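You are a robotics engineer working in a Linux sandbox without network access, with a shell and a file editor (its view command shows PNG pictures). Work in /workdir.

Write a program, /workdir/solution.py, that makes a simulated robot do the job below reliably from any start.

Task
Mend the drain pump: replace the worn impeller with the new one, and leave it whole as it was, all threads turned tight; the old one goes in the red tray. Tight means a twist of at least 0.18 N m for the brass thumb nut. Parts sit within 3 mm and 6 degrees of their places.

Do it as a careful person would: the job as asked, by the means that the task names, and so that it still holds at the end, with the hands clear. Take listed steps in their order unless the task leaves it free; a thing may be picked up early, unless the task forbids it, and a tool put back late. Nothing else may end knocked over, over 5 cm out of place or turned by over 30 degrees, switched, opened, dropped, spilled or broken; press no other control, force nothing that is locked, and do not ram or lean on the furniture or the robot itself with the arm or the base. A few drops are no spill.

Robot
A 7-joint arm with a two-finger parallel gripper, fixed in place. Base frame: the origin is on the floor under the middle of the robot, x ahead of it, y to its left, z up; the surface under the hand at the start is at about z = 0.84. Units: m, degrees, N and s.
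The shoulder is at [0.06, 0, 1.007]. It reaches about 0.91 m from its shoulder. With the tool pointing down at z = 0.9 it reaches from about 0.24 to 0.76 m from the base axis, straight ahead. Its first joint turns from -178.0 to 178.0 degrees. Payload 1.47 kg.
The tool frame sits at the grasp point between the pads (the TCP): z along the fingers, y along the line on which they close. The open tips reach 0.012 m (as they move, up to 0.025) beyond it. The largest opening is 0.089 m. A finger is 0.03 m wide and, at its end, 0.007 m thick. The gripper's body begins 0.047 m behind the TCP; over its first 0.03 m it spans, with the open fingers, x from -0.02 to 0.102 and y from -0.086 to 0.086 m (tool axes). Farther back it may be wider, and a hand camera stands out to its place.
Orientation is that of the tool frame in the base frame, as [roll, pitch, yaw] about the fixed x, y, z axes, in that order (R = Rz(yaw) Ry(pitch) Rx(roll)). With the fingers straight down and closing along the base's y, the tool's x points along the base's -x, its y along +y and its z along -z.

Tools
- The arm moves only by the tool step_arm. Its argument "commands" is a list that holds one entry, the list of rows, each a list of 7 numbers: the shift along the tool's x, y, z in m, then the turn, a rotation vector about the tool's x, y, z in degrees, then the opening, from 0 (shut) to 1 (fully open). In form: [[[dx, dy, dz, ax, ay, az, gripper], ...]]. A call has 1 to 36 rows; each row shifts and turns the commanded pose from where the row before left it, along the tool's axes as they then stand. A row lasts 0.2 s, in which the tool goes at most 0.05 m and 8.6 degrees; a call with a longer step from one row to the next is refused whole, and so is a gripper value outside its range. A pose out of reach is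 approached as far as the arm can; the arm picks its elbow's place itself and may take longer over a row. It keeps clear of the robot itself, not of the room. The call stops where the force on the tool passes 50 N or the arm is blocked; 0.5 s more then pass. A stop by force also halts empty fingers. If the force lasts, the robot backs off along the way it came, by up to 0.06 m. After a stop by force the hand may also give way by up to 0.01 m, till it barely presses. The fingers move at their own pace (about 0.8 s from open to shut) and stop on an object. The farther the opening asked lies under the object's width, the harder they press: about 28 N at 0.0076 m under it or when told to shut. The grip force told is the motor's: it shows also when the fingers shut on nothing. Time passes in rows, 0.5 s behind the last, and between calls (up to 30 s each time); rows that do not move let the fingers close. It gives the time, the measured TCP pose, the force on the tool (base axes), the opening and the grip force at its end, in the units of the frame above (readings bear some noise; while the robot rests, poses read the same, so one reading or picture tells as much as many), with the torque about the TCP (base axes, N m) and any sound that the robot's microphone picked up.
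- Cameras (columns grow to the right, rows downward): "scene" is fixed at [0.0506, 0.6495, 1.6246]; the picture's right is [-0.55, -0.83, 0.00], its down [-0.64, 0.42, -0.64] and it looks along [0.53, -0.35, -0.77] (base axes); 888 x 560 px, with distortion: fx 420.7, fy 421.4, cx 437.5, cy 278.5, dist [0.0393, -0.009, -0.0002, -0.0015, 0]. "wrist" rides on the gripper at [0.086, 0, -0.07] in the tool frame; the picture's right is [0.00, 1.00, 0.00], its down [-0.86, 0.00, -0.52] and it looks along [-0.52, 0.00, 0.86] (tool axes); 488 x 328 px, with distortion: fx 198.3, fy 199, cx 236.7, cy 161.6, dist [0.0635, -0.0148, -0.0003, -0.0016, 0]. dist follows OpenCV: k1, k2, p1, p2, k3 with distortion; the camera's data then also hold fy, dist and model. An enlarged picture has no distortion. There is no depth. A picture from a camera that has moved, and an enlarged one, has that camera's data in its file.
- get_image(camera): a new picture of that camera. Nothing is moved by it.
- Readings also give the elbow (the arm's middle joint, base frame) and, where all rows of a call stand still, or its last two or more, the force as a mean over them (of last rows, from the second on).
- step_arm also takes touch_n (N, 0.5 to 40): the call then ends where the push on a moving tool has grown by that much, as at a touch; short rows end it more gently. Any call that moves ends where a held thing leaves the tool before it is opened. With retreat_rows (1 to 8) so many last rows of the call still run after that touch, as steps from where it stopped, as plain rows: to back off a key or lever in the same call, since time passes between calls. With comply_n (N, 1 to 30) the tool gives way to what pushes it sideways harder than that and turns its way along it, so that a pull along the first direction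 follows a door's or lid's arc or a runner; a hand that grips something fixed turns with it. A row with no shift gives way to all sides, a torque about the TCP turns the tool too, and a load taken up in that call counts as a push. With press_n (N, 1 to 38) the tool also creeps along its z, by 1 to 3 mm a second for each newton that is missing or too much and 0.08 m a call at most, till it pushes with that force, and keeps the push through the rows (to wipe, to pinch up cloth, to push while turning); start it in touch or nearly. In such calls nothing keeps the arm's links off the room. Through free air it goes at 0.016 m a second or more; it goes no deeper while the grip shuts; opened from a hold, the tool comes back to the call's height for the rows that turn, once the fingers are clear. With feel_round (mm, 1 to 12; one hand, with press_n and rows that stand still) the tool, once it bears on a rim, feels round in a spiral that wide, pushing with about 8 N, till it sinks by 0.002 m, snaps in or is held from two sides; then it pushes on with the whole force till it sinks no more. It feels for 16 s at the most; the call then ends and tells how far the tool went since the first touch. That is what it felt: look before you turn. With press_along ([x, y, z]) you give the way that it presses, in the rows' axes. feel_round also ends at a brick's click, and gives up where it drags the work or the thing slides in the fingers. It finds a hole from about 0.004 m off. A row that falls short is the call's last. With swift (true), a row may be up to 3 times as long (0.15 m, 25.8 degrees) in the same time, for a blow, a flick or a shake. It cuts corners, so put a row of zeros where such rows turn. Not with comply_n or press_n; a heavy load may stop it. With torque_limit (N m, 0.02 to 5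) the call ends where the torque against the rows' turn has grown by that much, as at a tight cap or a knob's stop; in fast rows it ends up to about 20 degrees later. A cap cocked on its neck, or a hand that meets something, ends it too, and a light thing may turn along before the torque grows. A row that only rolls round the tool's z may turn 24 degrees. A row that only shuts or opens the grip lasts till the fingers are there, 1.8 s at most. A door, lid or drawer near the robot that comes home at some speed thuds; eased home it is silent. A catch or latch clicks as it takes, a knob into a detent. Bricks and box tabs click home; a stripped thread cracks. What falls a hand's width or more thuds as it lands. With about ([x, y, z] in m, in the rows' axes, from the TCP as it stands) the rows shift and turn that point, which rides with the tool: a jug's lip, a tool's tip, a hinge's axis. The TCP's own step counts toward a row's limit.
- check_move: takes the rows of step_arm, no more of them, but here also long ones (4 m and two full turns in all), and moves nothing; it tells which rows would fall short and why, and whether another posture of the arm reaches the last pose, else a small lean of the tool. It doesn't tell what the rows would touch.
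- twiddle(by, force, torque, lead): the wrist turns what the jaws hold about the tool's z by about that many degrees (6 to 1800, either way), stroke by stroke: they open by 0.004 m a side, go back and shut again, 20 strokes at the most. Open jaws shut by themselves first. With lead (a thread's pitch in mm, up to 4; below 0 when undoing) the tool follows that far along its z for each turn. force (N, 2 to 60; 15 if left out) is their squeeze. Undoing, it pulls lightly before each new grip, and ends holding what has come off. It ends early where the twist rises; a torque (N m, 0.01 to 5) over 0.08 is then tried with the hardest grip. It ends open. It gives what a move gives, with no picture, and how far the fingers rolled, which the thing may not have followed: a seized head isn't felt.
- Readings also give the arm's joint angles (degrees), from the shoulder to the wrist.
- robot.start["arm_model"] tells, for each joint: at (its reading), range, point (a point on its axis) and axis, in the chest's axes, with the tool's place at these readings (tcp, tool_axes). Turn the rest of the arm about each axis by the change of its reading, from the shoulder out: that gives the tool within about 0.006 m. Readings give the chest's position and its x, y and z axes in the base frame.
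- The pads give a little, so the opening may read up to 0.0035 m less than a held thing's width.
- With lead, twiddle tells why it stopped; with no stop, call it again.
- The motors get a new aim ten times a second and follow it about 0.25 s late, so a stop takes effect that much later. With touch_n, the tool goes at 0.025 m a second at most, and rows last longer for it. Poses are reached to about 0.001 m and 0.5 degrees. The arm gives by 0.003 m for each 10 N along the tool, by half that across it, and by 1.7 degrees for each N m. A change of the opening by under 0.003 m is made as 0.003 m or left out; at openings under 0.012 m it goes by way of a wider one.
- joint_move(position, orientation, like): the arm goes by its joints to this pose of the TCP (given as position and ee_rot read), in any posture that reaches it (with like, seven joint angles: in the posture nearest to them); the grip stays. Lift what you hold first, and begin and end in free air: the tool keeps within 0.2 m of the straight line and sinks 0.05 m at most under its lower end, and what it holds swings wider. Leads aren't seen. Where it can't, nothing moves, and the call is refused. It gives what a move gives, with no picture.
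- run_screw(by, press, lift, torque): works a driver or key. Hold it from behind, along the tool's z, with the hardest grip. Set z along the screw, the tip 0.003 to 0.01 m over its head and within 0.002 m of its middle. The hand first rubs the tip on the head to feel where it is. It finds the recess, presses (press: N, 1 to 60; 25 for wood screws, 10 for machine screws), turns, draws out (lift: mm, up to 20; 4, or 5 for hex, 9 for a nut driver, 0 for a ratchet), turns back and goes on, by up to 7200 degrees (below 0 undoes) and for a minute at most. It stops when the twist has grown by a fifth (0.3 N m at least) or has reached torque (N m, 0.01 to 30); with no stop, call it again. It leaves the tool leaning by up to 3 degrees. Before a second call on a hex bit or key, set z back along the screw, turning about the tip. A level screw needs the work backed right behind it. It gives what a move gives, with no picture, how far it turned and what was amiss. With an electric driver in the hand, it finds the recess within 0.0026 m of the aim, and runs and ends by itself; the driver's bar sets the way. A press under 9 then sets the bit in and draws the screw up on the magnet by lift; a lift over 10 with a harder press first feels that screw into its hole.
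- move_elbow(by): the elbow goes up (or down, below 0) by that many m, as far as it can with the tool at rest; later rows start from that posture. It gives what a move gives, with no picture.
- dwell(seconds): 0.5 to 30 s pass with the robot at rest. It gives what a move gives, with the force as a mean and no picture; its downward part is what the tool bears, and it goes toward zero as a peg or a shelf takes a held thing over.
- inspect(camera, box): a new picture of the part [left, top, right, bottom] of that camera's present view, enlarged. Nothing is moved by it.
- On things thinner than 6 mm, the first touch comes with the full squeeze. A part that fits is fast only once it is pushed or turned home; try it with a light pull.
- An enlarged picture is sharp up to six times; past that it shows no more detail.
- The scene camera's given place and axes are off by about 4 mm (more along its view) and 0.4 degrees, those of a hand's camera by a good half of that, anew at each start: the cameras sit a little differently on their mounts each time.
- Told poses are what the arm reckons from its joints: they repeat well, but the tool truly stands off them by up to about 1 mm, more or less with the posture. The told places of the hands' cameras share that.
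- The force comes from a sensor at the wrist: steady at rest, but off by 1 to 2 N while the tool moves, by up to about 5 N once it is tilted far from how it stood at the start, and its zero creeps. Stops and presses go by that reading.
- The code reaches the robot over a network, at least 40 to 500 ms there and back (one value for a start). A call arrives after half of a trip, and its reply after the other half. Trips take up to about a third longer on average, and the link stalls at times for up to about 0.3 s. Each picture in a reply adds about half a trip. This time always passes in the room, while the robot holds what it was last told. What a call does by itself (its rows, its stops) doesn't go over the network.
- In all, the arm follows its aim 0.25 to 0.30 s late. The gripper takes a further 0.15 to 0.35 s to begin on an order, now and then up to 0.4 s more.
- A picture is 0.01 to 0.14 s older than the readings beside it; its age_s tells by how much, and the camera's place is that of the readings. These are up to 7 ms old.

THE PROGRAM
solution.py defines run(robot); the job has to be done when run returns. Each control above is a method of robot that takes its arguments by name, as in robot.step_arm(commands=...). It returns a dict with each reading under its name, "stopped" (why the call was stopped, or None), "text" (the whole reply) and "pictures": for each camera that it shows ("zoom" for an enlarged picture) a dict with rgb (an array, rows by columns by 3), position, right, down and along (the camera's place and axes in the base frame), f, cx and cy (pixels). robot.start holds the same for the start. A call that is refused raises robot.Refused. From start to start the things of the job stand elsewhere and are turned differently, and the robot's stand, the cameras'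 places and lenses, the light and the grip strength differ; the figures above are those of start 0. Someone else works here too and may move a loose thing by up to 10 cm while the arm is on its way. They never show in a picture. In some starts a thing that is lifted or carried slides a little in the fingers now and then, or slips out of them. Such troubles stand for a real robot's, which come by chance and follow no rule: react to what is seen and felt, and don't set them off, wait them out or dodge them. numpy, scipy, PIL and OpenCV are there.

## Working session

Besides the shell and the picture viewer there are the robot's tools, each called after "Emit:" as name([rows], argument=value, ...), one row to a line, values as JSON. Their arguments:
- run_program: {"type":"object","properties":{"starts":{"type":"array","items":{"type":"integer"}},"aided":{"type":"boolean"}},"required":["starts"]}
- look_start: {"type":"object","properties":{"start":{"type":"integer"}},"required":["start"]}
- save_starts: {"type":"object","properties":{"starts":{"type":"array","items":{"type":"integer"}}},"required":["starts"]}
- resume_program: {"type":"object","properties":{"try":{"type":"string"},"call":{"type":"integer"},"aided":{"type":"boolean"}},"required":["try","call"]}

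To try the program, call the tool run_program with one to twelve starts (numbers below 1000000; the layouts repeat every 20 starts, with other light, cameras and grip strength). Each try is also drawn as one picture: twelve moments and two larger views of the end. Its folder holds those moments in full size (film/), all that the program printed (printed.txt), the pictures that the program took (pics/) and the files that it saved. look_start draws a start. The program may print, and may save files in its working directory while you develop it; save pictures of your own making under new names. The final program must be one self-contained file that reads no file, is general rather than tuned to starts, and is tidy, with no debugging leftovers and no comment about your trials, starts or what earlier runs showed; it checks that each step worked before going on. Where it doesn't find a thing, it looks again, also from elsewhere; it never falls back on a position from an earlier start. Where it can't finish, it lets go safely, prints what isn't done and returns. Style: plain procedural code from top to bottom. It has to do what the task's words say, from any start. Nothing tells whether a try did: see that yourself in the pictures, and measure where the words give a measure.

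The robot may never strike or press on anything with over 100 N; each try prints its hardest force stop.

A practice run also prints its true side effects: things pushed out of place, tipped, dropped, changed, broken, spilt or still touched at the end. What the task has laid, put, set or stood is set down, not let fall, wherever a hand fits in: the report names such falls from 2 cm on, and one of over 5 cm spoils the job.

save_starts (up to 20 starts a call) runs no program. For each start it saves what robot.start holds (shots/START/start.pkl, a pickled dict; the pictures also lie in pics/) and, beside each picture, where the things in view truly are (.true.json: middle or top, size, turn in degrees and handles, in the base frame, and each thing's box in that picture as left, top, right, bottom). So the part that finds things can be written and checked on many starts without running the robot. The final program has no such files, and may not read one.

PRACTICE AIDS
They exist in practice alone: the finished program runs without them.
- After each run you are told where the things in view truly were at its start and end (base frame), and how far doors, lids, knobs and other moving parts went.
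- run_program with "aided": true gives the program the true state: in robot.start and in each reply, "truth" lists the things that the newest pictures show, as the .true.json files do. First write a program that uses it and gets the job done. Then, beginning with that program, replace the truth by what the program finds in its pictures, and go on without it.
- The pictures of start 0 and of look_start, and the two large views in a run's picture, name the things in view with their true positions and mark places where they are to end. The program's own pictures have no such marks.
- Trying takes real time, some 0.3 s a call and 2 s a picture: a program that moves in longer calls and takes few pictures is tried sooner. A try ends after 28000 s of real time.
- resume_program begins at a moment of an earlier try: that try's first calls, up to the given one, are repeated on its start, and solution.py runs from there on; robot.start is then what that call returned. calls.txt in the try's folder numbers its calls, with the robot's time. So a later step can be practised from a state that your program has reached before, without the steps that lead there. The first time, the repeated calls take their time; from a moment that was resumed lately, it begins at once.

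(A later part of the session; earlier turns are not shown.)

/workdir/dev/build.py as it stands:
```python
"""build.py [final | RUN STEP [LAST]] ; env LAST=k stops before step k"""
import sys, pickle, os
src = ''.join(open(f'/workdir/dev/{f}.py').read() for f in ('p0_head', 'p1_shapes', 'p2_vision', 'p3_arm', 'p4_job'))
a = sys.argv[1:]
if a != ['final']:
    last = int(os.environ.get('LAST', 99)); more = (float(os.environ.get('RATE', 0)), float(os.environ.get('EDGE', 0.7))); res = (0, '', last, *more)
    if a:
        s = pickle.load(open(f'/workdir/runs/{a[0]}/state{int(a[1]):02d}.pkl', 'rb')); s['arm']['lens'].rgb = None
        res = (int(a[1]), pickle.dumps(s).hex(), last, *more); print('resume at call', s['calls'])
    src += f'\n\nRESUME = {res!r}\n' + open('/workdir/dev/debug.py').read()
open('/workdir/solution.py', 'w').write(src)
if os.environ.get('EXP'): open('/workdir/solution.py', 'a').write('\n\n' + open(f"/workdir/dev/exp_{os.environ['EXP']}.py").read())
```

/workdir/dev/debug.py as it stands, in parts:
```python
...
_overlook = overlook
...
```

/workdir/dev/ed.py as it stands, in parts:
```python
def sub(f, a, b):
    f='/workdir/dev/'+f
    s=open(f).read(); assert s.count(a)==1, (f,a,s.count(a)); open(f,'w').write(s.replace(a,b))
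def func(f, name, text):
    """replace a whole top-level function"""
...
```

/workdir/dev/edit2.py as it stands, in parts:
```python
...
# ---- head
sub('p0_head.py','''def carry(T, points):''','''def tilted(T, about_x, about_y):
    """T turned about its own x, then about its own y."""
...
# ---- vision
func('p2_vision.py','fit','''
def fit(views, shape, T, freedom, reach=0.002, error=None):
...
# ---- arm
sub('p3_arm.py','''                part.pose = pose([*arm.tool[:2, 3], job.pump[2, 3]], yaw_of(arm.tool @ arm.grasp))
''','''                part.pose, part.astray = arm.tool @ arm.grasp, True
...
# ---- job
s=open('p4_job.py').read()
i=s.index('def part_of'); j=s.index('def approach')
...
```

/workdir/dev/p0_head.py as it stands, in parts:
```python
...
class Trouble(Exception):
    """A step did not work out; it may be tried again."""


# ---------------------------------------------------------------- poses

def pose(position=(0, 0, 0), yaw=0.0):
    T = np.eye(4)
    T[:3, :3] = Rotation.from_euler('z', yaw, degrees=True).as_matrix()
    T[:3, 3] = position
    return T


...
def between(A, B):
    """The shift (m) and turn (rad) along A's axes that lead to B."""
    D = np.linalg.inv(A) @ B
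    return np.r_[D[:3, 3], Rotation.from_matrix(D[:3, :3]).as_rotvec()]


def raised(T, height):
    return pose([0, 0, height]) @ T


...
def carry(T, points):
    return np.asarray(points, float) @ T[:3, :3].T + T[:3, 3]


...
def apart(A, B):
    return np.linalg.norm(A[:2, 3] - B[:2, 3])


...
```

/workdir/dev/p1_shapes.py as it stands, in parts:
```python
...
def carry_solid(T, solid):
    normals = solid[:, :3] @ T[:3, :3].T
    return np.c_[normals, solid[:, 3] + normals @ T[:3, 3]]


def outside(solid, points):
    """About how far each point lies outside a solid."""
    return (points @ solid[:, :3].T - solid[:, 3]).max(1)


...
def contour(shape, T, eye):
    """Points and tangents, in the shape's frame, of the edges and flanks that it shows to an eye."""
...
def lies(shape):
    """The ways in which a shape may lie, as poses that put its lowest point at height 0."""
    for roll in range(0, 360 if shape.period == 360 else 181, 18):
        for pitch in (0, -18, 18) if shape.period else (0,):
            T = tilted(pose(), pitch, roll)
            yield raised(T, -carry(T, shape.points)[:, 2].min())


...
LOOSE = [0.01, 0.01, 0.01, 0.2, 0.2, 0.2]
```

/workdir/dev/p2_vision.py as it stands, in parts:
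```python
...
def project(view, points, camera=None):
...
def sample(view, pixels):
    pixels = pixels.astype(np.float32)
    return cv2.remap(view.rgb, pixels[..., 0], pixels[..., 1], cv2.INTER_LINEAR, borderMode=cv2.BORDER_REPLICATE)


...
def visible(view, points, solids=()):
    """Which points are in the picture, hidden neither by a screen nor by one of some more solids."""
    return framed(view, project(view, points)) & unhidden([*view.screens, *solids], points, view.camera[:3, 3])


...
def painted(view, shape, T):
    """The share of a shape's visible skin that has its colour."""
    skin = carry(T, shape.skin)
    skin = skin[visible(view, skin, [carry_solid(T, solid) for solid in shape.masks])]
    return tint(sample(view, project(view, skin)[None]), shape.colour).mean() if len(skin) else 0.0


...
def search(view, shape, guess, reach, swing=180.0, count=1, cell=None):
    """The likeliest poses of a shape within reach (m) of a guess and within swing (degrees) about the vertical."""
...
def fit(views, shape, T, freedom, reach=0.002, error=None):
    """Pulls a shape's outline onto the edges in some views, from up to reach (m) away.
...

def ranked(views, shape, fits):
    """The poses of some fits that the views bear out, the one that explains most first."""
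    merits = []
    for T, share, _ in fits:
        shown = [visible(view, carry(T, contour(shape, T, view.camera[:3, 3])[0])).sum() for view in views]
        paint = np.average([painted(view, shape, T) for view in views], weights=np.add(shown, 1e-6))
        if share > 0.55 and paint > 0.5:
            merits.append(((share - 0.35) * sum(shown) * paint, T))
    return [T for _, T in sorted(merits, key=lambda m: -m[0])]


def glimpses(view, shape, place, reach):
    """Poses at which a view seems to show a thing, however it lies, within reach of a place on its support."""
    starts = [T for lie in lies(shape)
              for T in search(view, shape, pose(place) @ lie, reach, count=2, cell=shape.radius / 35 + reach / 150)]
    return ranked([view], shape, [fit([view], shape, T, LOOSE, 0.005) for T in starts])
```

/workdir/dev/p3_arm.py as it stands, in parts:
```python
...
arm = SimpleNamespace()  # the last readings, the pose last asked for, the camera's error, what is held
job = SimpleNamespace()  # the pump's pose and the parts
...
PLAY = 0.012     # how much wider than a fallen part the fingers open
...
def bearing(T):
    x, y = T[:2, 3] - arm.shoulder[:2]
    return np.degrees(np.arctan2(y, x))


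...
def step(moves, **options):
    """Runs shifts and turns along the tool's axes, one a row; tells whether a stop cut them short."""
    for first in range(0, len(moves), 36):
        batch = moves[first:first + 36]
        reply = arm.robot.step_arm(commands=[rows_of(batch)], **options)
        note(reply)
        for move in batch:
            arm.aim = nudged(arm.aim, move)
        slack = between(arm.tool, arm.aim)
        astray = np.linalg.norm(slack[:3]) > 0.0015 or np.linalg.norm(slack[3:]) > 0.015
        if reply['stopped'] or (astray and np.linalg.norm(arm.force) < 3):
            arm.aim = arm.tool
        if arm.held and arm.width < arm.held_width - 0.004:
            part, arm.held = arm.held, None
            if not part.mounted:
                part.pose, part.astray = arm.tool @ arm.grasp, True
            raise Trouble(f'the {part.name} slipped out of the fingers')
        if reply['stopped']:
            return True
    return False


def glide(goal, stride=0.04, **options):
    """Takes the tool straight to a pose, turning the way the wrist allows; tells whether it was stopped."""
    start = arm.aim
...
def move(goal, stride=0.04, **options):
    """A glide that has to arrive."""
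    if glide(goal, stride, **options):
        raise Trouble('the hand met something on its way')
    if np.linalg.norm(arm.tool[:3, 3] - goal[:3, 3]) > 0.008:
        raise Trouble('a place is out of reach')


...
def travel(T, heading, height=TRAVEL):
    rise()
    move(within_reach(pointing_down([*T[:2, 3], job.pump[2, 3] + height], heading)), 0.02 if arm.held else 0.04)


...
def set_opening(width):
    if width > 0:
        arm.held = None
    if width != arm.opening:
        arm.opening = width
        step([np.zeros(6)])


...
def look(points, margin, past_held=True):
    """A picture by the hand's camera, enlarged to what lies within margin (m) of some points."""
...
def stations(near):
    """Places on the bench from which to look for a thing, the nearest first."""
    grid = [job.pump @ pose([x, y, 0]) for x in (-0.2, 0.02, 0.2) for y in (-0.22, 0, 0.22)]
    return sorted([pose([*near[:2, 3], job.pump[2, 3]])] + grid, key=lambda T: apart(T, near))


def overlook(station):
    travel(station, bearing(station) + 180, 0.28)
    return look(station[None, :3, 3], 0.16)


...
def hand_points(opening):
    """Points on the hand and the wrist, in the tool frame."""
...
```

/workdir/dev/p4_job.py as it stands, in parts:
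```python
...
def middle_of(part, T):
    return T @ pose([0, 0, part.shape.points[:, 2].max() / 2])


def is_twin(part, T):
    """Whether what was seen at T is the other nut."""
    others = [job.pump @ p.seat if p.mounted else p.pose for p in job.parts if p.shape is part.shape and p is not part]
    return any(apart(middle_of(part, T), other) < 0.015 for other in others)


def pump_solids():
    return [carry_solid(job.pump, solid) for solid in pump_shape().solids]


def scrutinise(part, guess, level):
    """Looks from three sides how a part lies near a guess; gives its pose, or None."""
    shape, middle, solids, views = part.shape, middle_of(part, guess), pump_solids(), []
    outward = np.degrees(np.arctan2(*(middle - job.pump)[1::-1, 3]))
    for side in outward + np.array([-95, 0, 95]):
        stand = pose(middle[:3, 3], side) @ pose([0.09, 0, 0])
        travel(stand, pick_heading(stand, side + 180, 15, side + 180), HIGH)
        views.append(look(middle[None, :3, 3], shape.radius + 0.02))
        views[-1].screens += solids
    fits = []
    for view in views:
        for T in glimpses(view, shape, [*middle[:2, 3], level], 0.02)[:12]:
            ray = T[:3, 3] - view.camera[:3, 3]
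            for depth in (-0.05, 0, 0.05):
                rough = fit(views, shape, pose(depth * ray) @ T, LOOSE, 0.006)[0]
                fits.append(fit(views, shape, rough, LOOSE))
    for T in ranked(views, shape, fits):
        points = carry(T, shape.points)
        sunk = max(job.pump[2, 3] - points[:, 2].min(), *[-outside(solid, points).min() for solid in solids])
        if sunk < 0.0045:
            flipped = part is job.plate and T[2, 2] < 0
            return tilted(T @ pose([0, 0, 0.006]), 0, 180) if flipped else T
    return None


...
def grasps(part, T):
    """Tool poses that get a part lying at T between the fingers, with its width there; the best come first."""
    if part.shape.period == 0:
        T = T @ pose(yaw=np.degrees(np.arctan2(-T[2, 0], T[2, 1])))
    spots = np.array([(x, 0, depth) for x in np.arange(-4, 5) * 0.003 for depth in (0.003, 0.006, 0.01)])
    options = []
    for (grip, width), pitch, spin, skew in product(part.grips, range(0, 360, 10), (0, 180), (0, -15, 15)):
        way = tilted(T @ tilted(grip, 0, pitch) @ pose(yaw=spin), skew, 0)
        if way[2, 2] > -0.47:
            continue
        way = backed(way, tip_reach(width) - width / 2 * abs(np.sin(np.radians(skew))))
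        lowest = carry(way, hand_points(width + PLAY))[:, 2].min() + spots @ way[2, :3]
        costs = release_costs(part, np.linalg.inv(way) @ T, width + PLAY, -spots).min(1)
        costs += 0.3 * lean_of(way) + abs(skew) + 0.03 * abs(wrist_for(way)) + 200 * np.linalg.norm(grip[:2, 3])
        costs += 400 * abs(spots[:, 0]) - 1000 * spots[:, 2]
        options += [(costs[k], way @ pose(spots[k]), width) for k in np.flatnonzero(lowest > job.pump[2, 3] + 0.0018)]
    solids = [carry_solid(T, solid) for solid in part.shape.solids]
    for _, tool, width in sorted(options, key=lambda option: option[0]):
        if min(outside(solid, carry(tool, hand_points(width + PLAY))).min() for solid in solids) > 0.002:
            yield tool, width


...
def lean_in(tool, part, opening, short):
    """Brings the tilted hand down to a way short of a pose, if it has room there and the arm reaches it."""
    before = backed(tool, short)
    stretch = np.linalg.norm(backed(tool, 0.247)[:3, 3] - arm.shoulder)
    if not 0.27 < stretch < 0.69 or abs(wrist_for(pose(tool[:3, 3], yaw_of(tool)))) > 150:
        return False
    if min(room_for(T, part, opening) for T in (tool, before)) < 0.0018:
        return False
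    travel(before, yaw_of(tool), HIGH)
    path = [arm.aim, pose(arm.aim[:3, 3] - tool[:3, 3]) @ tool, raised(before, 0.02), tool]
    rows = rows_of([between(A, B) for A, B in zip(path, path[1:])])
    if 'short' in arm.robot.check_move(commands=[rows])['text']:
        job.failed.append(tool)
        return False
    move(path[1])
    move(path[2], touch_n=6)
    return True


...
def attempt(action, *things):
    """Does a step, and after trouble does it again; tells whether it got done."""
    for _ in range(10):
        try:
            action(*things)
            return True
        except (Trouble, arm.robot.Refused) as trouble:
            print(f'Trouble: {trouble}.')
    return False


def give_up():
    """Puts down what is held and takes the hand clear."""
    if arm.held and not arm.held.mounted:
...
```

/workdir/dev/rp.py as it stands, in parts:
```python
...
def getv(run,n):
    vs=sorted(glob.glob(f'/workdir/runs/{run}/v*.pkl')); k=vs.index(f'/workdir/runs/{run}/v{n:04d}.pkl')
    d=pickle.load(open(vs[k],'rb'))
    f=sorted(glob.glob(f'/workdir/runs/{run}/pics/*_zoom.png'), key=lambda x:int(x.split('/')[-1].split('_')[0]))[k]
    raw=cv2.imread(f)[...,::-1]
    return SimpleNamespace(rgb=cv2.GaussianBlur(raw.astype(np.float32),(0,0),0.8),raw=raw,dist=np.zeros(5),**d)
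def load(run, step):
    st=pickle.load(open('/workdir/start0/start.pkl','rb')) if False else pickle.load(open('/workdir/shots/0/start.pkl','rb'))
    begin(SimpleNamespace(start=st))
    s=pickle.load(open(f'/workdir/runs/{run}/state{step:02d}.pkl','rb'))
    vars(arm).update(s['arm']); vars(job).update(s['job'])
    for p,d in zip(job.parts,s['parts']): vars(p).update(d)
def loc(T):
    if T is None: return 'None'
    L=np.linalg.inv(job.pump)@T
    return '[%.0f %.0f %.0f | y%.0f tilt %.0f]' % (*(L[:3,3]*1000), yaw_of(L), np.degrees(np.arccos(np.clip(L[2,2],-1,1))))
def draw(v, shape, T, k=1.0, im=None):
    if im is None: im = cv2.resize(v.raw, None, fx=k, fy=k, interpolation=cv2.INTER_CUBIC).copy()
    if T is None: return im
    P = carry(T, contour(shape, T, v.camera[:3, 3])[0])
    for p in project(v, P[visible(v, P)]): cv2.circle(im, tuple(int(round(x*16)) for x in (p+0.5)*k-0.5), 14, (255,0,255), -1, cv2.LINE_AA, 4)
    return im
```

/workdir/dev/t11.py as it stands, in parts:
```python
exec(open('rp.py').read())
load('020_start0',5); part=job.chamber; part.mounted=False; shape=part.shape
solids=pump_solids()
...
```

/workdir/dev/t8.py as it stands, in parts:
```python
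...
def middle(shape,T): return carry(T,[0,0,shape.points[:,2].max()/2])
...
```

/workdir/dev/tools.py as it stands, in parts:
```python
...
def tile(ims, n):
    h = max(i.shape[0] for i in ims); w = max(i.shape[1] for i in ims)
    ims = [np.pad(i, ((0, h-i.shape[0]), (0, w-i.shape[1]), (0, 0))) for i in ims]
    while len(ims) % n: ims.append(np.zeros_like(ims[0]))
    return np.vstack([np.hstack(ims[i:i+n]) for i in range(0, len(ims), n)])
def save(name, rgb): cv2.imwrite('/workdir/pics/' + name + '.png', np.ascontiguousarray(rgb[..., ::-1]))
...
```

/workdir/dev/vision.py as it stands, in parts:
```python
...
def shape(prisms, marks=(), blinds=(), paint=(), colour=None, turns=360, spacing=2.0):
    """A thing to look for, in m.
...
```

View /workdir/pics/a.png

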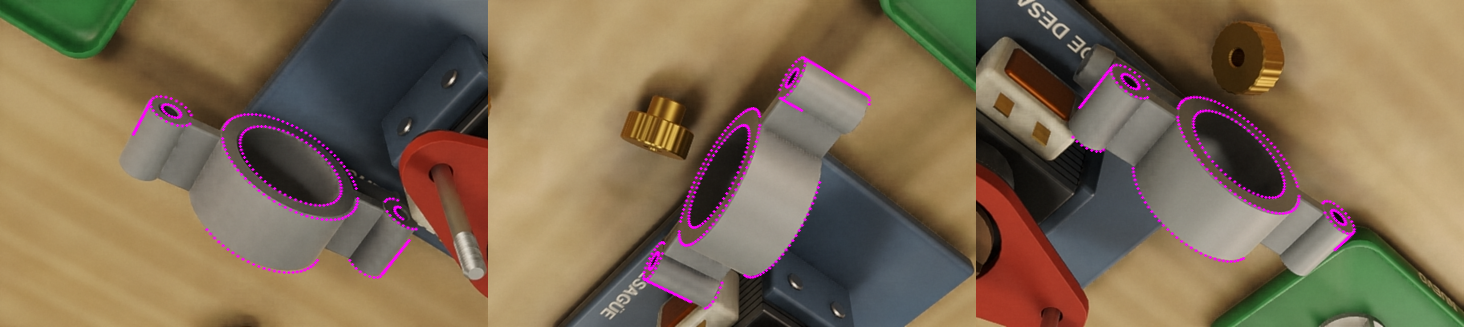

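```bash
cd /workdir/dev && cat > t12.py <<'E'
exec(open('rp.py').read())
import re
def stats(view, shape, T, share):
    pts=contour(shape,T,view.camera[:3,3])[0]; vis=visible(view,carry(T,pts))
    skin=carry(T,shape.skin); sv=visible(view,skin)
    return 'sh %.2f vis %.2f skin %.2f paint %.2f' % (share, vis.mean(), sv.mean(), painted(view,shape,T))
def go(run, lo, hi, only=None):
    step=0; part=None
    for l in open(f'/workdir/runs/{run}/log.txt'):
        w=l.split(); n=int(w[0])
        if w[2]=='STEP': step=int(w[3])
        if w[2]=='OVERLOOK' and lo<=n<=hi and (only is None or n in only):
            load(run,step); part=job.parts[step-1]; part.mounted=False
            x,y,z=[float(v)/1000 for v in re.findall(r'-?\d+',l.split('[')[1])[:3]]
            place=carry(job.pump,[x,y,z]); view=getv(run,n); view.screens+=pump_solids(); shape=part.shape
            starts=[T for lie in lies(shape) for T in search(view,shape,pose(place)@lie,0.14,count=2,cell=shape.radius/35+0.14/150)]
            fits=[fit([view],shape,T,LOOSE,0.005) for T in starts]
            sh={id(f[0]):f[1] for f in fits}; tried=[]
            tr=[np.round(carry(np.linalg.inv(job.pump),t['centre'])*1000) for t in view.truth if part.name.split()[-1] in t['name'] and 'centre' in t]
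            print(run,n,part.name,'true',tr)
            for T in ranked([view],shape,fits):
                if len(tried)<2 and all(apart(T,U)>0.03 for U in tried):
                    tried.append(T); print('    ',loc(middle_of(part,T)),stats(view,shape,T,sh[id(T)]),flush=True)
if sys.argv[1]=='a':
    go('020_start8',0,999); go('020_start0',409,475)
else:
    go('020_start7',340,620); go('020_start10',330,999)
E
(OMP_NUM_THREADS=1 python t12.py a > /tmp/a.txt &  OMP_NUM_THREADS=1 python t12.py b > /tmp/b.txt; wait); cat /tmp/a.txt /tmp/b.txt | sed 's/array//g; s/020_start/s/'
```

```text
s8 20 new impeller true [([ 10., 470.,  12.])]
s8 100 left nut true [([-104.,  158.,   11.]), ([ -0., -48., 133.])]
     [-106 159 6 | y38 tilt 51] sh 0.79 vis 1.00 skin 1.00 paint 1.00
s8 134 left nut true [([-140.,   72.,   10.]), ([ -0., -48., 133.])]
     [-139 72 23 | y0 tilt 170] sh 0.72 vis 1.00 skin 1.00 paint 1.00
s8 207 right nut true [([-140.,   72.,   10.]), ([-95.,  -1.,  11.])]
     [-141 72 7 | y60 tilt 3] sh 0.91 vis 1.00 skin 1.00 paint 1.00
     [-93 -5 17 | y122 tilt 159] sh 0.74 vis 1.00 skin 1.00 paint 1.00
s8 225 right nut true [([-140.,   72.,   10.]), ([-95.,  -1.,  11.])]
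     [-139 72 18 | y-10 tilt 24] sh 0.91 vis 1.00 skin 1.00 paint 1.00
     [-95 -3 13 | y-106 tilt 160] sh 0.70 vis 1.00 skin 1.00 paint 1.00
s8 256 right nut true [([-140.,   72.,   10.]), ([-139.,  -94.,   10.])]
     [-139 -94 20 | y25 tilt 19] sh 0.91 vis 1.00 skin 1.00 paint 1.00
s8 284 cover true [([-108.,  -63.,   17.])]
     [-109 -63 11 | y-113 tilt 127] sh 0.79 vis 1.00 skin 1.00 paint 1.00
     [-47 -13 25 | y-1 tilt 91] sh 0.74 vis 0.84 skin 0.71 paint 1.00
s8 315 cover true [([-211., -143.,   13.])]
     [-211 -143 8 | y-177 tilt 3] sh 0.90 vis 1.00 skin 1.00 paint 1.00
s8 345 wear plate true [([-143.,    2.,    3.])]
     [-140 4 6 | y-19 tilt 1] sh 0.91 vis 0.87 skin 0.94 paint 1.00
     [61 -12 34 | y1 tilt 86] sh 0.79 vis 1.00 skin 1.00 paint 1.00
s8 375 chamber true [([-258.,   33.,   13.])]
     [-41 -26 32 | y176 tilt 103] sh 0.83 vis 0.83 skin 0.87 paint 0.82
     [70 25 37 | y1 tilt 84] sh 0.70 vis 0.87 skin 1.00 paint 0.94
s8 389 chamber true [([-258.,   33.,   13.])]
     [78 10 120 | y-0 tilt 88] sh 0.70 vis 0.99 skin 1.00 paint 0.90
     [-76 3 115 | y-169 tilt 56] sh 0.57 vis 0.93 skin 1.00 paint 0.84
s8 403 chamber true [([-258.,   33.,   13.])]
     [53 12 153 | y-1 tilt 88] sh 0.85 vis 1.00 skin 1.00 paint 0.52
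s8 411 chamber true [([-258.,   33.,   13.])]
     [76 -16 34 | y0 tilt 84] sh 0.66 vis 0.97 skin 1.00 paint 0.91
s8 425 chamber true [([-258.,   33.,   13.])]
     [-258 35 11 | y6 tilt 180] sh 0.87 vis 1.00 skin 1.00 paint 1.00
     [-79 -9 38 | y-4 tilt 77] sh 0.64 vis 0.80 skin 1.00 paint 0.92
s8 458 chamber true [([-177.,  175.,   13.])]
     [-174 174 12 | y-115 tilt 1] sh 0.85 vis 1.00 skin 1.00 paint 1.00
     [-86 33 34 | y174 tilt 71] sh 0.69 vis 0.96 skin 1.00 paint 0.89
s8 493 cap true [([31., 48., 19.])]
     [32 48 19 | y-0 tilt 176] sh 0.82 vis 0.98 skin 1.00 paint 1.00
     [-147 65 10 | y-161 tilt 157] sh 0.65 vis 1.00 skin 1.00 paint 0.91
s8 512 cap true [([31., 48., 19.])]
     [30 47 15 | y32 tilt 76] sh 0.89 vis 0.86 skin 0.90 paint 1.00
s8 543 cap true [([-99., 100.,   6.])]
     [-97 101 14 | y-143 tilt 163] sh 0.85 vis 1.00 skin 1.00 paint 1.00
     [-141 78 13 | y49 tilt 136] sh 0.56 vis 1.00 skin 1.00 paint 1.00
s0 409 chamber true [([-59.,  66.,  41.])]
     [-60 68 41 | y8 tilt 90] sh 0.87 vis 0.92 skin 1.00 paint 1.00
     [-45 -26 32 | y179 tilt 101] sh 0.64 vis 0.96 skin 0.95 paint 1.00
s0 423 chamber true [([-59.,  66.,  41.])]
     [53 8 124 | y-0 tilt 93] sh 0.93 vis 1.00 skin 1.00 paint 0.79
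     [11 53 121 | y-91 tilt 101] sh 0.66 vis 1.00 skin 1.00 paint 0.87
s0 437 chamber true [([-59.,  66.,  41.])]
     [57 8 194 | y-4 tilt 93] sh 0.82 vis 1.00 skin 1.00 paint 0.79
     [54 38 144 | y0 tilt 87] sh 0.64 vis 1.00 skin 1.00 paint 0.72
s0 451 chamber true [([-59.,  66.,  41.])]
     [-54 -28 41 | y4 tilt 81] sh 0.68 vis 0.63 skin 0.33 paint 1.00
s0 459 chamber true [([-59.,  66.,  41.])]
     [-60 68 41 | y-173 tilt 90] sh 0.93 vis 0.85 skin 1.00 paint 0.98
     [13 -62 36 | y98 tilt 71] sh 0.85 vis 0.80 skin 0.90 paint 0.82
s0 473 chamber true [([-59.,  66.,  41.])]
     [-65 89 31 | y-168 tilt 84] sh 0.67 vis 0.66 skin 0.87 paint 0.90
s7 353 right nut true [([-140.,  112.,   10.]), ([-89., -88.,  11.])]
     [-90 -89 12 | y41 tilt 58] sh 0.96 vis 1.00 skin 1.00 paint 1.00
s7 384 right nut true [([-140.,  112.,   10.]), ([-160.,  -95.,   10.])]
     [-159 -93 21 | y-43 tilt 15] sh 0.94 vis 1.00 skin 1.00 paint 1.00
s7 417 cover true [([-98., -94.,  13.])]
     [-98 -94 11 | y42 tilt 1] sh 0.97 vis 1.00 skin 1.00 paint 1.00
     [-41 15 35 | y-5 tilt 104] sh 0.86 vis 0.86 skin 1.00 paint 0.86
s7 450 wear plate true [([-194.,   50.,    3.])]
     [-195 49 1 | y179 tilt 172] sh 0.99 vis 1.00 skin 1.00 paint 1.00
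     [-336 131 32 | y-0 tilt 121] sh 0.77 vis 0.97 skin 1.00 paint 0.96
s7 477 chamber true [([-241.,  265.,   27.])]
     [-240 263 27 | y65 tilt 89] sh 0.86 vis 1.00 skin 1.00 paint 1.00
     [-52 50 33 | y1 tilt 84] sh 0.66 vis 0.77 skin 0.17 paint 1.00
s7 512 chamber true [([-244.,  141.,   13.])]
     [-246 143 11 | y12 tilt 1] sh 0.97 vis 1.00 skin 1.00 paint 1.00
     [-211 79 44 | y19 tilt 75] sh 0.56 vis 1.00 skin 1.00 paint 0.99
s7 546 cap true []
     [-157 -90 15 | y58 tilt 120] sh 0.71 vis 1.00 skin 1.00 paint 1.00
     [-141 105 14 | y69 tilt 89] sh 0.68 vis 1.00 skin 1.00 paint 1.00
s7 560 cap true []
     [-97 -63 103 | y128 tilt 85] sh 0.76 vis 1.00 skin 1.00 paint 0.99
     [-83 93 109 | y165 tilt 146] sh 0.75 vis 1.00 skin 1.00 paint 0.56
s7 574 cap true []
     [-82 -51 124 | y-147 tilt 79] sh 0.86 vis 1.00 skin 1.00 paint 0.86
     [-81 93 111 | y145 tilt 145] sh 0.87 vis 1.00 skin 1.00 paint 0.62
s7 588 cap true []
     [-127 112 17 | y-166 tilt 108] sh 0.57 vis 1.00 skin 1.00 paint 0.55
s7 596 cap true []
     [-136 104 15 | y150 tilt 86] sh 0.72 vis 1.00 skin 1.00 paint 1.00
s7 604 cap true []
s7 606 cap true []
s7 608 cap true []
s7 610 cap true []
     [-158 -105 16 | y64 tilt 92] sh 0.63 vis 1.00 skin 1.00 paint 0.99
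s10 338 cover true [([-161.,  -44.,   13.])]
     [-163 -44 8 | y19 tilt 2] sh 0.83 vis 1.00 skin 1.00 paint 1.00
     [-42 11 28 | y0 tilt 103] sh 0.79 vis 0.77 skin 0.93 paint 1.00
s10 371 wear plate true [([-80., -20.,  11.])]
     [-79 -19 11 | y-162 tilt 16] sh 0.94 vis 0.96 skin 1.00 paint 1.00
     [61 2 34 | y-2 tilt 84] sh 0.77 vis 0.97 skin 1.00 paint 1.00
s10 402 wear plate true []
     [-245 80 2 | y-178 tilt 4] sh 0.95 vis 1.00 skin 1.00 paint 1.00
     [-345 84 31 | y1 tilt 118] sh 0.86 vis 0.92 skin 0.98 paint 0.66
s10 435 chamber true []
     [-45 37 39 | y0 tilt 91] sh 0.87 vis 0.82 skin 0.87 paint 0.97
     [-141 130 26 | y19 tilt 90] sh 0.78 vis 1.00 skin 1.00 paint 1.00
s10 466 chamber true []
     [-245 223 12 | y176 tilt 0] sh 0.95 vis 1.00 skin 1.00 paint 1.00
s10 500 cap true []
     [-219 19 10 | y132 tilt 87] sh 0.96 vis 1.00 skin 1.00 paint 1.00
s10 531 cap true []
     [-160 39 13 | y-5 tilt 105] sh 0.82 vis 1.00 skin 1.00 paint 1.00
s10 562 worn impeller true []
     [2 1 101 | y-0 tilt 8] sh 0.94 vis 1.00 skin 1.00 paint 0.92
     [1 -90 95 | y122 tilt 129] sh 0.59 vis 1.00 skin 1.00 paint 0.53
s10 593 worn impeller true []
     [-140 -221 7 | y121 tilt 1] sh 0.96 vis 1.00 skin 1.00 paint 0.90
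```

```bash
cd /workdir/dev && cat > t13.py <<'E'
exec(open('rp.py').read())
ims=[]
for run,n,step,pl in (('020_start8',375,5,(-48,31,5)),('020_start8',389,5,(0,0,84)),('020_start0',423,5,(0,0,84)),('020_start7',417,3,(-64,-40,5)),('020_start7',560,6,(0,0,98)),('020_start10',435,5,(-127,142,5))):
    load(run,step); part=job.parts[step-1]; part.mounted=False
    view=getv(run,n); view.screens+=pump_solids(); tried=[]; im=None
    for T in glimpses(view,part.shape,carry(job.pump,np.array(pl)/1000),0.14):
        if len(tried)<2 and all(apart(T,U)>0.03 for U in tried):
            tried.append(T); im=draw(view,part.shape,T,1.2,im)
            sk=carry(T,part.shape.skin); c=sample(view,project(view,sk)[None])[0]
            print(run,n,loc(T),np.median(c,0),'median',np.median(view.rgb.max(-1)))
    ims.append(im)
save('a',tile(ims,3))
E
python t13.py
```

```text
020_start8 375 [-54 -26 35 | y176 tilt 103] [141.89 130.43 126.65] median 177.28738
020_start8 375 [57 25 35 | y1 tilt 84] [192.76 174.2  142.32] median 177.28738
020_start8 389 [91 11 119 | y-0 tilt 88] [217.3  196.49 161.97] median 198.19046
020_start8 389 [-65 3 108 | y-169 tilt 56] [226.73 216.72 195.37] median 198.19046
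020_start0 423 [39 8 124 | y-0 tilt 93] [ 96.76 106.35 112.18] median 161.09512
020_start0 423 [11 66 123 | y-91 tilt 101] [69.81 61.34 62.75] median 161.09512
020_start7 417 [-98 -93 -2 | y42 tilt 1] [ 80.41 134.13 198.64] median 212.03638
020_start7 417 [-53 15 38 | y-5 tilt 104] [126.05 140.94 157.76] median 212.03638
020_start7 560 [-94 -68 102 | y128 tilt 85] [119.58  85.63  33.04] median 199.84927
020_start7 560 [-80 92 113 | y165 tilt 146] [102.13  67.77  24.9 ] median 199.84927
020_start10 435 [-128 135 26 | y19 tilt 90] [158.38 161.29 161.55] median 190.04367
020_start10 435 [-59 41 37 | y0 tilt 91] [147.21 154.16 164.18] median 190.04367
```

View /workdir/pics/a.png

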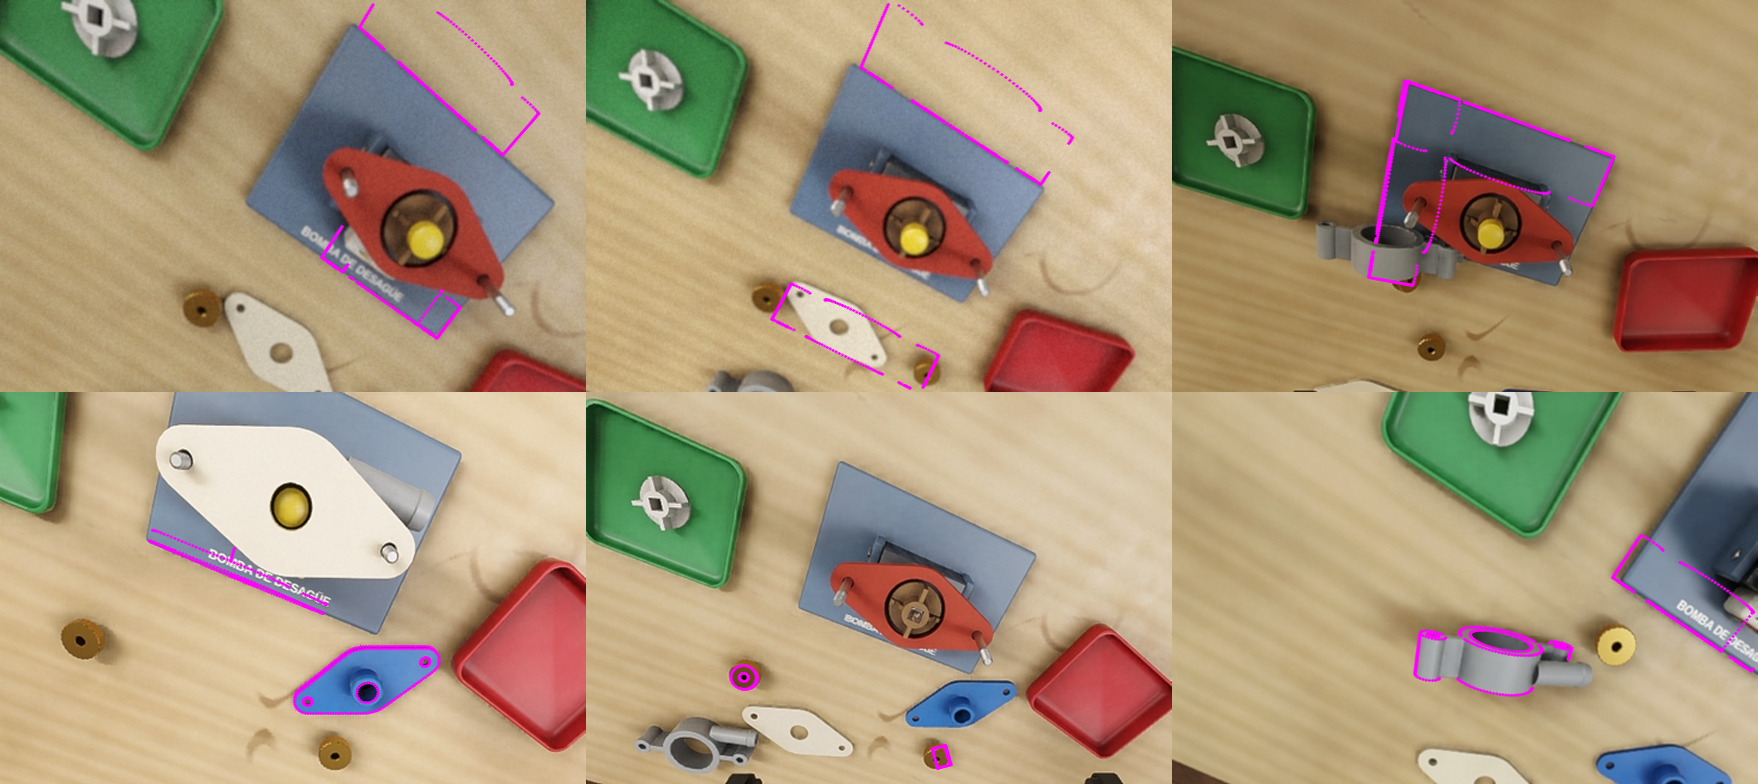

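```bash
cd /workdir/dev && python - <<'E'
from ed import sub, func
sub('p0_head.py','''    """A step did not work out; it may be tried again."""
''','''    """A step did not work out; it may be tried again."""


class Missing(Exception):
    """A part was looked for everywhere and not seen."""
''')
func('p2_vision.py','ranked','''
def ranked(views, shape, fits):
    """The distinct poses of some fits that the views bear out, the one that explains most first."""
    merits, poses = [], []
    for T, share, _ in fits:
        shown = [visible(view, carry(T, contour(shape, T, view.camera[:3, 3])[0])).sum() for view in views]
        paint = np.average([painted(view, shape, T) for view in views], weights=np.add(shown, 1e-6))
        if share > 0.55 and paint > 0.5:
            merits.append(((share - 0.35) * sum(shown) * paint, T))
    for _, T in sorted(merits, key=lambda m: -m[0]):
        turns = [0.02, 0.02, 0.02 * bool(shape.period)]
        if all(np.linalg.norm(between(T, other) * [1, 1, 1, *turns]) > 0.003 for other in poses):
            poses.append(T)
    return poses
''')
sub('p4_job.py','''        for T in glimpses(view, shape, [*middle[:2, 3], level], 0.02)[:12]:''','''        for T in glimpses(view, shape, [*middle[:2, 3], level], 0.02)[:7]:''')
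sub('p4_job.py','''        sunk = max(job.pump[2, 3] - points[:, 2].min(), *[-outside(solid, points).min() for solid in solids])
        if sunk < 0.0045:
''','''        sunk = np.any([outside(solid, points) < -0.0035 for solid in solids], 0)
        if points[:, 2].min() > job.pump[2, 3] - 0.0045 and sunk.mean() < 0.04:
''')
func('p4_job.py','hunt','''
def edge_on(view, part, T):
    """Whether a view shows a long part at T as a mere line, which any straight edge would match."""
    eye = carry(np.linalg.inv(middle_of(part, T)), view.camera[:3, 3])
    return part.shape.radius > 0.03 and abs(eye[2]) < 0.03


def hunt(part):
    """Finds a part however it lies, on the bench or on the pump."""
    seat = job.pump @ part.seat
    places = [(raised(T, 0.005), 0.14) for T in stations(part.pose)] + [(seat, 0.06), (raised(seat, part.entry), 0.06)]
    places.sort(key=lambda place: apart(place[0], part.pose) + place[1] / 8)
    for turn, (place, reach) in product((0, 90), places):
        view, tried = overlook(place, turn), []
        view.screens += pump_solids()
        for guess in glimpses(view, part.shape, place[:3, 3], reach):
            if is_twin(part, guess) or edge_on(view, part, guess) or any(apart(guess, T) < 0.03 for T in tried):
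                continue
            T = scrutinise(part, guess, place[2, 3])
            if T is not None and not is_twin(part, T):
                return T
            tried.append(guess)
            if len(tried) == 2:
                break
    raise Missing(f'the {part.name} is nowhere to be seen')
''')
func('p3_arm.py','overlook','''
def overlook(station, turn=0):
    travel(station, bearing(station) + 180 + turn, 0.28)
    return look(station[None, :3, 3], 0.16)
''')
sub('debug.py','''def overlook(station):
    v = _overlook(station);''','''def overlook(station, turn=0):
    v = _overlook(station, turn);''')
sub('p4_job.py','''        options += [(costs[k], way @ pose(spots[k]), width) for k in np.flatnonzero(lowest > job.pump[2, 3] + 0.0018)]
    solids = [carry_solid(T, solid) for solid in part.shape.solids]
    for _, tool, width in sorted(options, key=lambda option: option[0]):
        if min(outside(solid, carry(tool, hand_points(width + PLAY))).min() for solid in solids) > 0.002:
            yield tool, width
''','''        clear = np.flatnonzero(lowest > job.pump[2, 3] + 0.0018)
        options += [(costs[k], way @ pose(spots[k]), width, 0.003 + 0.0003 * abs(skew)) for k in clear]
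    solids = [carry_solid(T, solid) for solid in part.shape.solids]
    for _, tool, width, slack in sorted(options, key=lambda option: option[0]):
        opened, closing = [min(outside(solid, carry(tool, hand_points(width + more))).min() for solid in solids)
                           for more in (PLAY, slack)]
        if opened > 0.002 and closing > 0.0008:
            yield tool, width
''')
sub('p4_job.py','''        return False
    move(path[1])
''','''        return False
    if not arm.held:
        set_opening(opening)
    move(path[1])
''')
sub('p4_job.py','''    job.failed.append(tool)
    set_opening(width + PLAY)
''','''    job.failed.append(tool)
''')
sub('p4_job.py','''            print(f'Trouble: {trouble}.')
    return False
''','''            print(f'Trouble: {trouble}.')
        except Missing as loss:
            print(f'Trouble: {loss}.')
            break
    return False
''')
E
cat t10.py | head -40
```

```text
import sys, pickle, time
exec(open('/workdir/solution.py').read())
np.set_printoptions(precision=2, suppress=True, linewidth=170)
r=SimpleNamespace(start=pickle.load(open('/workdir/shots/0/start.pkl','rb')))
begin(r); job.pump=pose([0.58,0.17,0.84]); job.tray=job.pump@pose([-0.03,-0.2,0]); job.new.pose=job.pump@pose([0,0.2,0.004])
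def tl(T): return np.degrees(np.arccos(np.clip(T[2,2],-1,1)))
def test(part,xy,ax,ay,level=0.0,yaw=20):
    part.mounted=False; part.astray=True
    T=tilted(pose(yaw=yaw),ax,ay); T=job.pump@pose([*xy,level-carry(T,part.shape.points)[:,2].min()])@T
    t0=time.time(); G=grasps(part,T); G=__import__('itertools').chain([next(G)],G); t1=time.time()
    for k,(tool,w) in enumerate(G):
        if min(room_for(x,part,w+PLAY) for x in (tool,backed(tool,0.025)))>=0.0018: break
    else: print(part.name,'NONE',0); return
    g=np.linalg.inv(tool)@T; spot=job.pump@pose([*part.parking,0])
    for n,goal in enumerate(releases(part,g,w+PLAY,spot)):
        if room_for(goal,part,w+PLAY)>=0.0018: break
    hand=carry(goal,hand_points(w+PLAY))
    print(part.name,'tilt %.0f'%tl(T),'n',0,'k',k,'w',w,'pick z',tool[:3,2],'lean %.0f'%lean_of(tool),'mid in tool',middle_of(part,g)[:3,3]*1000,'-> rel',n,'lean %.0f'%lean_of(goal),'tilt %.0f'%tl(goal@g),'hand low %.1f'%((hand[:,2].min()-0.84)*1000),'t %.1f %.1f'%(t1-t0,time.time()-t1))
    part.mounted=True
n=job.nuts[0]
test(n,(-0.15,0),0,180); test(n,(-0.15,0),0,90); test(n,(-0.15,0),0,62); test(n,(-0.029,0.053),0,0,0.013); test(n,(-0.004,0.067),-52,0,0.013); test(n,(-0.054,-0.067),0,180,0.013)
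test(job.cover,(-0.15,0),0,126); test(job.cover,(-0.09,-0.04),26,0); test(job.cover,(-0.1,-0.03),0,126,yaw=80)
test(job.plate,(-0.085,0.02),0,14); test(job.plate,(-0.15,0.02),0,0);
test(job.chamber,(-0.15,0),0,180); test(job.chamber,(-0.15,0),0,90); test(job.chamber,(-0.1,0),20,0)
test(job.cap,(-0.15,0),0,180); test(job.cap,(-0.15,0),0,90); test(job.cap,(-0.045,0.0),0,90,0.013)
test(job.new,(-0.15,0),0,180); test(job.new,(-0.15,0),0,100); test(job.worn,(-0.03,-0.2),0,0,0.004)
```

```bash
cd /workdir/dev && grep -c "Missing" p0_head.py p4_job.py && python build.py final && timeout 500 python t10.py | cut -c1-200
```

```text
p0_head.py:1
p4_job.py:2
left nut tilt 180 n 0 k 1 w 0.016 pick z [-0.22 -0.26 -0.94] lean 20 mid in tool [ 2.39 -0.   28.57] -> rel 0 lean 60 tilt 100 hand low 1.5 t 1.3 0.0
left nut tilt 90 n 0 k 70 w 0.0263 pick z [ 0. -0. -1.] lean 0 mid in tool [-7.5  -0.   14.92] -> rel 0 lean 60 tilt 30 hand low 1.6 t 0.8 0.2
left nut tilt 62 n 0 k 1 w 0.0263 pick z [-0.03 -0.01 -1.  ] lean 2 mid in tool [-6.5  -0.   18.67] -> rel 3 lean 60 tilt 0 hand low -0.1 t 0.8 0.0
left nut tilt 0 n 0 k 934 w 0.0263 pick z [ 0.13 -0.11 -0.98] lean 10 mid in tool [-7.7   0.   22.31] -> rel 0 lean 10 tilt 0 hand low 4.3 t 1.5 3.3
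left nut tilt 52 n 0 k 8 w 0.0263 pick z [ 0.13 -0.35 -0.93] lean 22 mid in tool [-3.75  0.   21.42] -> rel 0 lean 30 tilt 0 hand low 2.0 t 1.1 0.0
left nut tilt 180 n 0 k 180 w 0.0263 pick z [ 0.6   0.22 -0.77] lean 40 mid in tool [-4.61 -0.   20.01] -> rel 0 lean 60 tilt 80 hand low 2.0 t 1.4 0.7
cover tilt 126 n 0 k 11 w 0.006 pick z [-0.4  -0.51 -0.76] lean 41 mid in tool [ 7.87 10.   40.13] -> rel 0 lean 40 tilt 50 hand low 23.3 t 0.8 0.1
cover tilt 26 n 0 k 1 w 0.022 pick z [-0.15  0.41 -0.9 ] lean 26 mid in tool [-0.    0.   22.95] -> rel 0 lean 0 tilt 0 hand low 11.4 t 1.1 0.0
cover tilt 126 n 0 k 13 w 0.006 pick z [-0.1  -0.58 -0.81] lean 36 mid in tool [ 52.   -10.    14.52] -> rel 0 lean 40 tilt 50 hand low 3.7 t 0.8 0.1
wear plate tilt 14 n 0 k 34 w 0.027 pick z [ 0.02  0.01 -1.  ] lean 1 mid in tool [-56.    -0.52  17.36] -> rel 0 lean 11 tilt 7 hand low 0.8 t 0.2 0.1
wear plate tilt 0 n 0 k 0 w 0.058 pick z [-0.  0. -1.] lean 0 mid in tool [-0.    0.   20.16] -> rel 0 lean 0 tilt 0 hand low 4.7 t 0.2 0.0
chamber tilt 180 n 0 k 0 w 0.056 pick z [-0.3   0.81 -0.5 ] lean 60 mid in tool [-6.5   0.   15.27] -> rel 0 lean 45 tilt 75 hand low 29.8 t 0.3 0.0
chamber tilt 90 n 0 k 0 w 0.027 pick z [ 0. -0. -1.] lean 0 mid in tool [ 0.   -0.   38.92] -> rel 0 lean 40 tilt 50 hand low 23.8 t 0.3 0.0
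chamber tilt 20 n 0 k 413 w 0.016 pick z [-0.06  0.16 -0.98] lean 10 mid in tool [-47.36  -0.    22.84] -> rel 0 lean 10 tilt 0 hand low 0.6 t 0.4 1.4
cap tilt 180 n 0 k 0 w 0.016 pick z [ 0.81  0.3  -0.5 ] lean 60 mid in tool [-14.08  -0.    23.19] -> rel 0 lean 15 tilt 105 hand low -0.2 t 0.8 0.0
cap tilt 90 n 0 k 1 w 0.016 pick z [ 0. -0. -1.] lean 0 mid in tool [-9.6  -0.   18.99] -> rel 0 lean 60 tilt 30 hand low 0.6 t 0.6 0.0
cap NONE 0
new impeller tilt 180 n 0 k 5 w 0.036 pick z [-0.27 -0.58 -0.77] lean 40 mid in tool [ 7.18  0.   23.32] -> rel 0 lean 60 tilt 80 hand low 0.1 t 0.8 0.0
new impeller tilt 100 n 0 k 192 w 0.036 pick z [-0.23 -0.35 -0.91] lean 25 mid in tool [ 0.4   0.   20.21] -> rel 0 lean 60 tilt 20 hand low -1.0 t 0.6 0.7
worn impeller tilt 0 n 0 k 0 w 0.036 pick z [-0. -0. -1.] lean 0 mid in tool [ 0.   -0.   18.34] -> rel 0 lean 0 tilt 0 hand low 3.4 t 0.7 0.0
```

```bash
cd /workdir/dev && python build.py && cd .. && python -c "import solution" && rm -f log.txt; grep -n "^RESUME" solution.py
```

```text
1428:RESUME = (0, '', 99, 0.0, 0.7)
```

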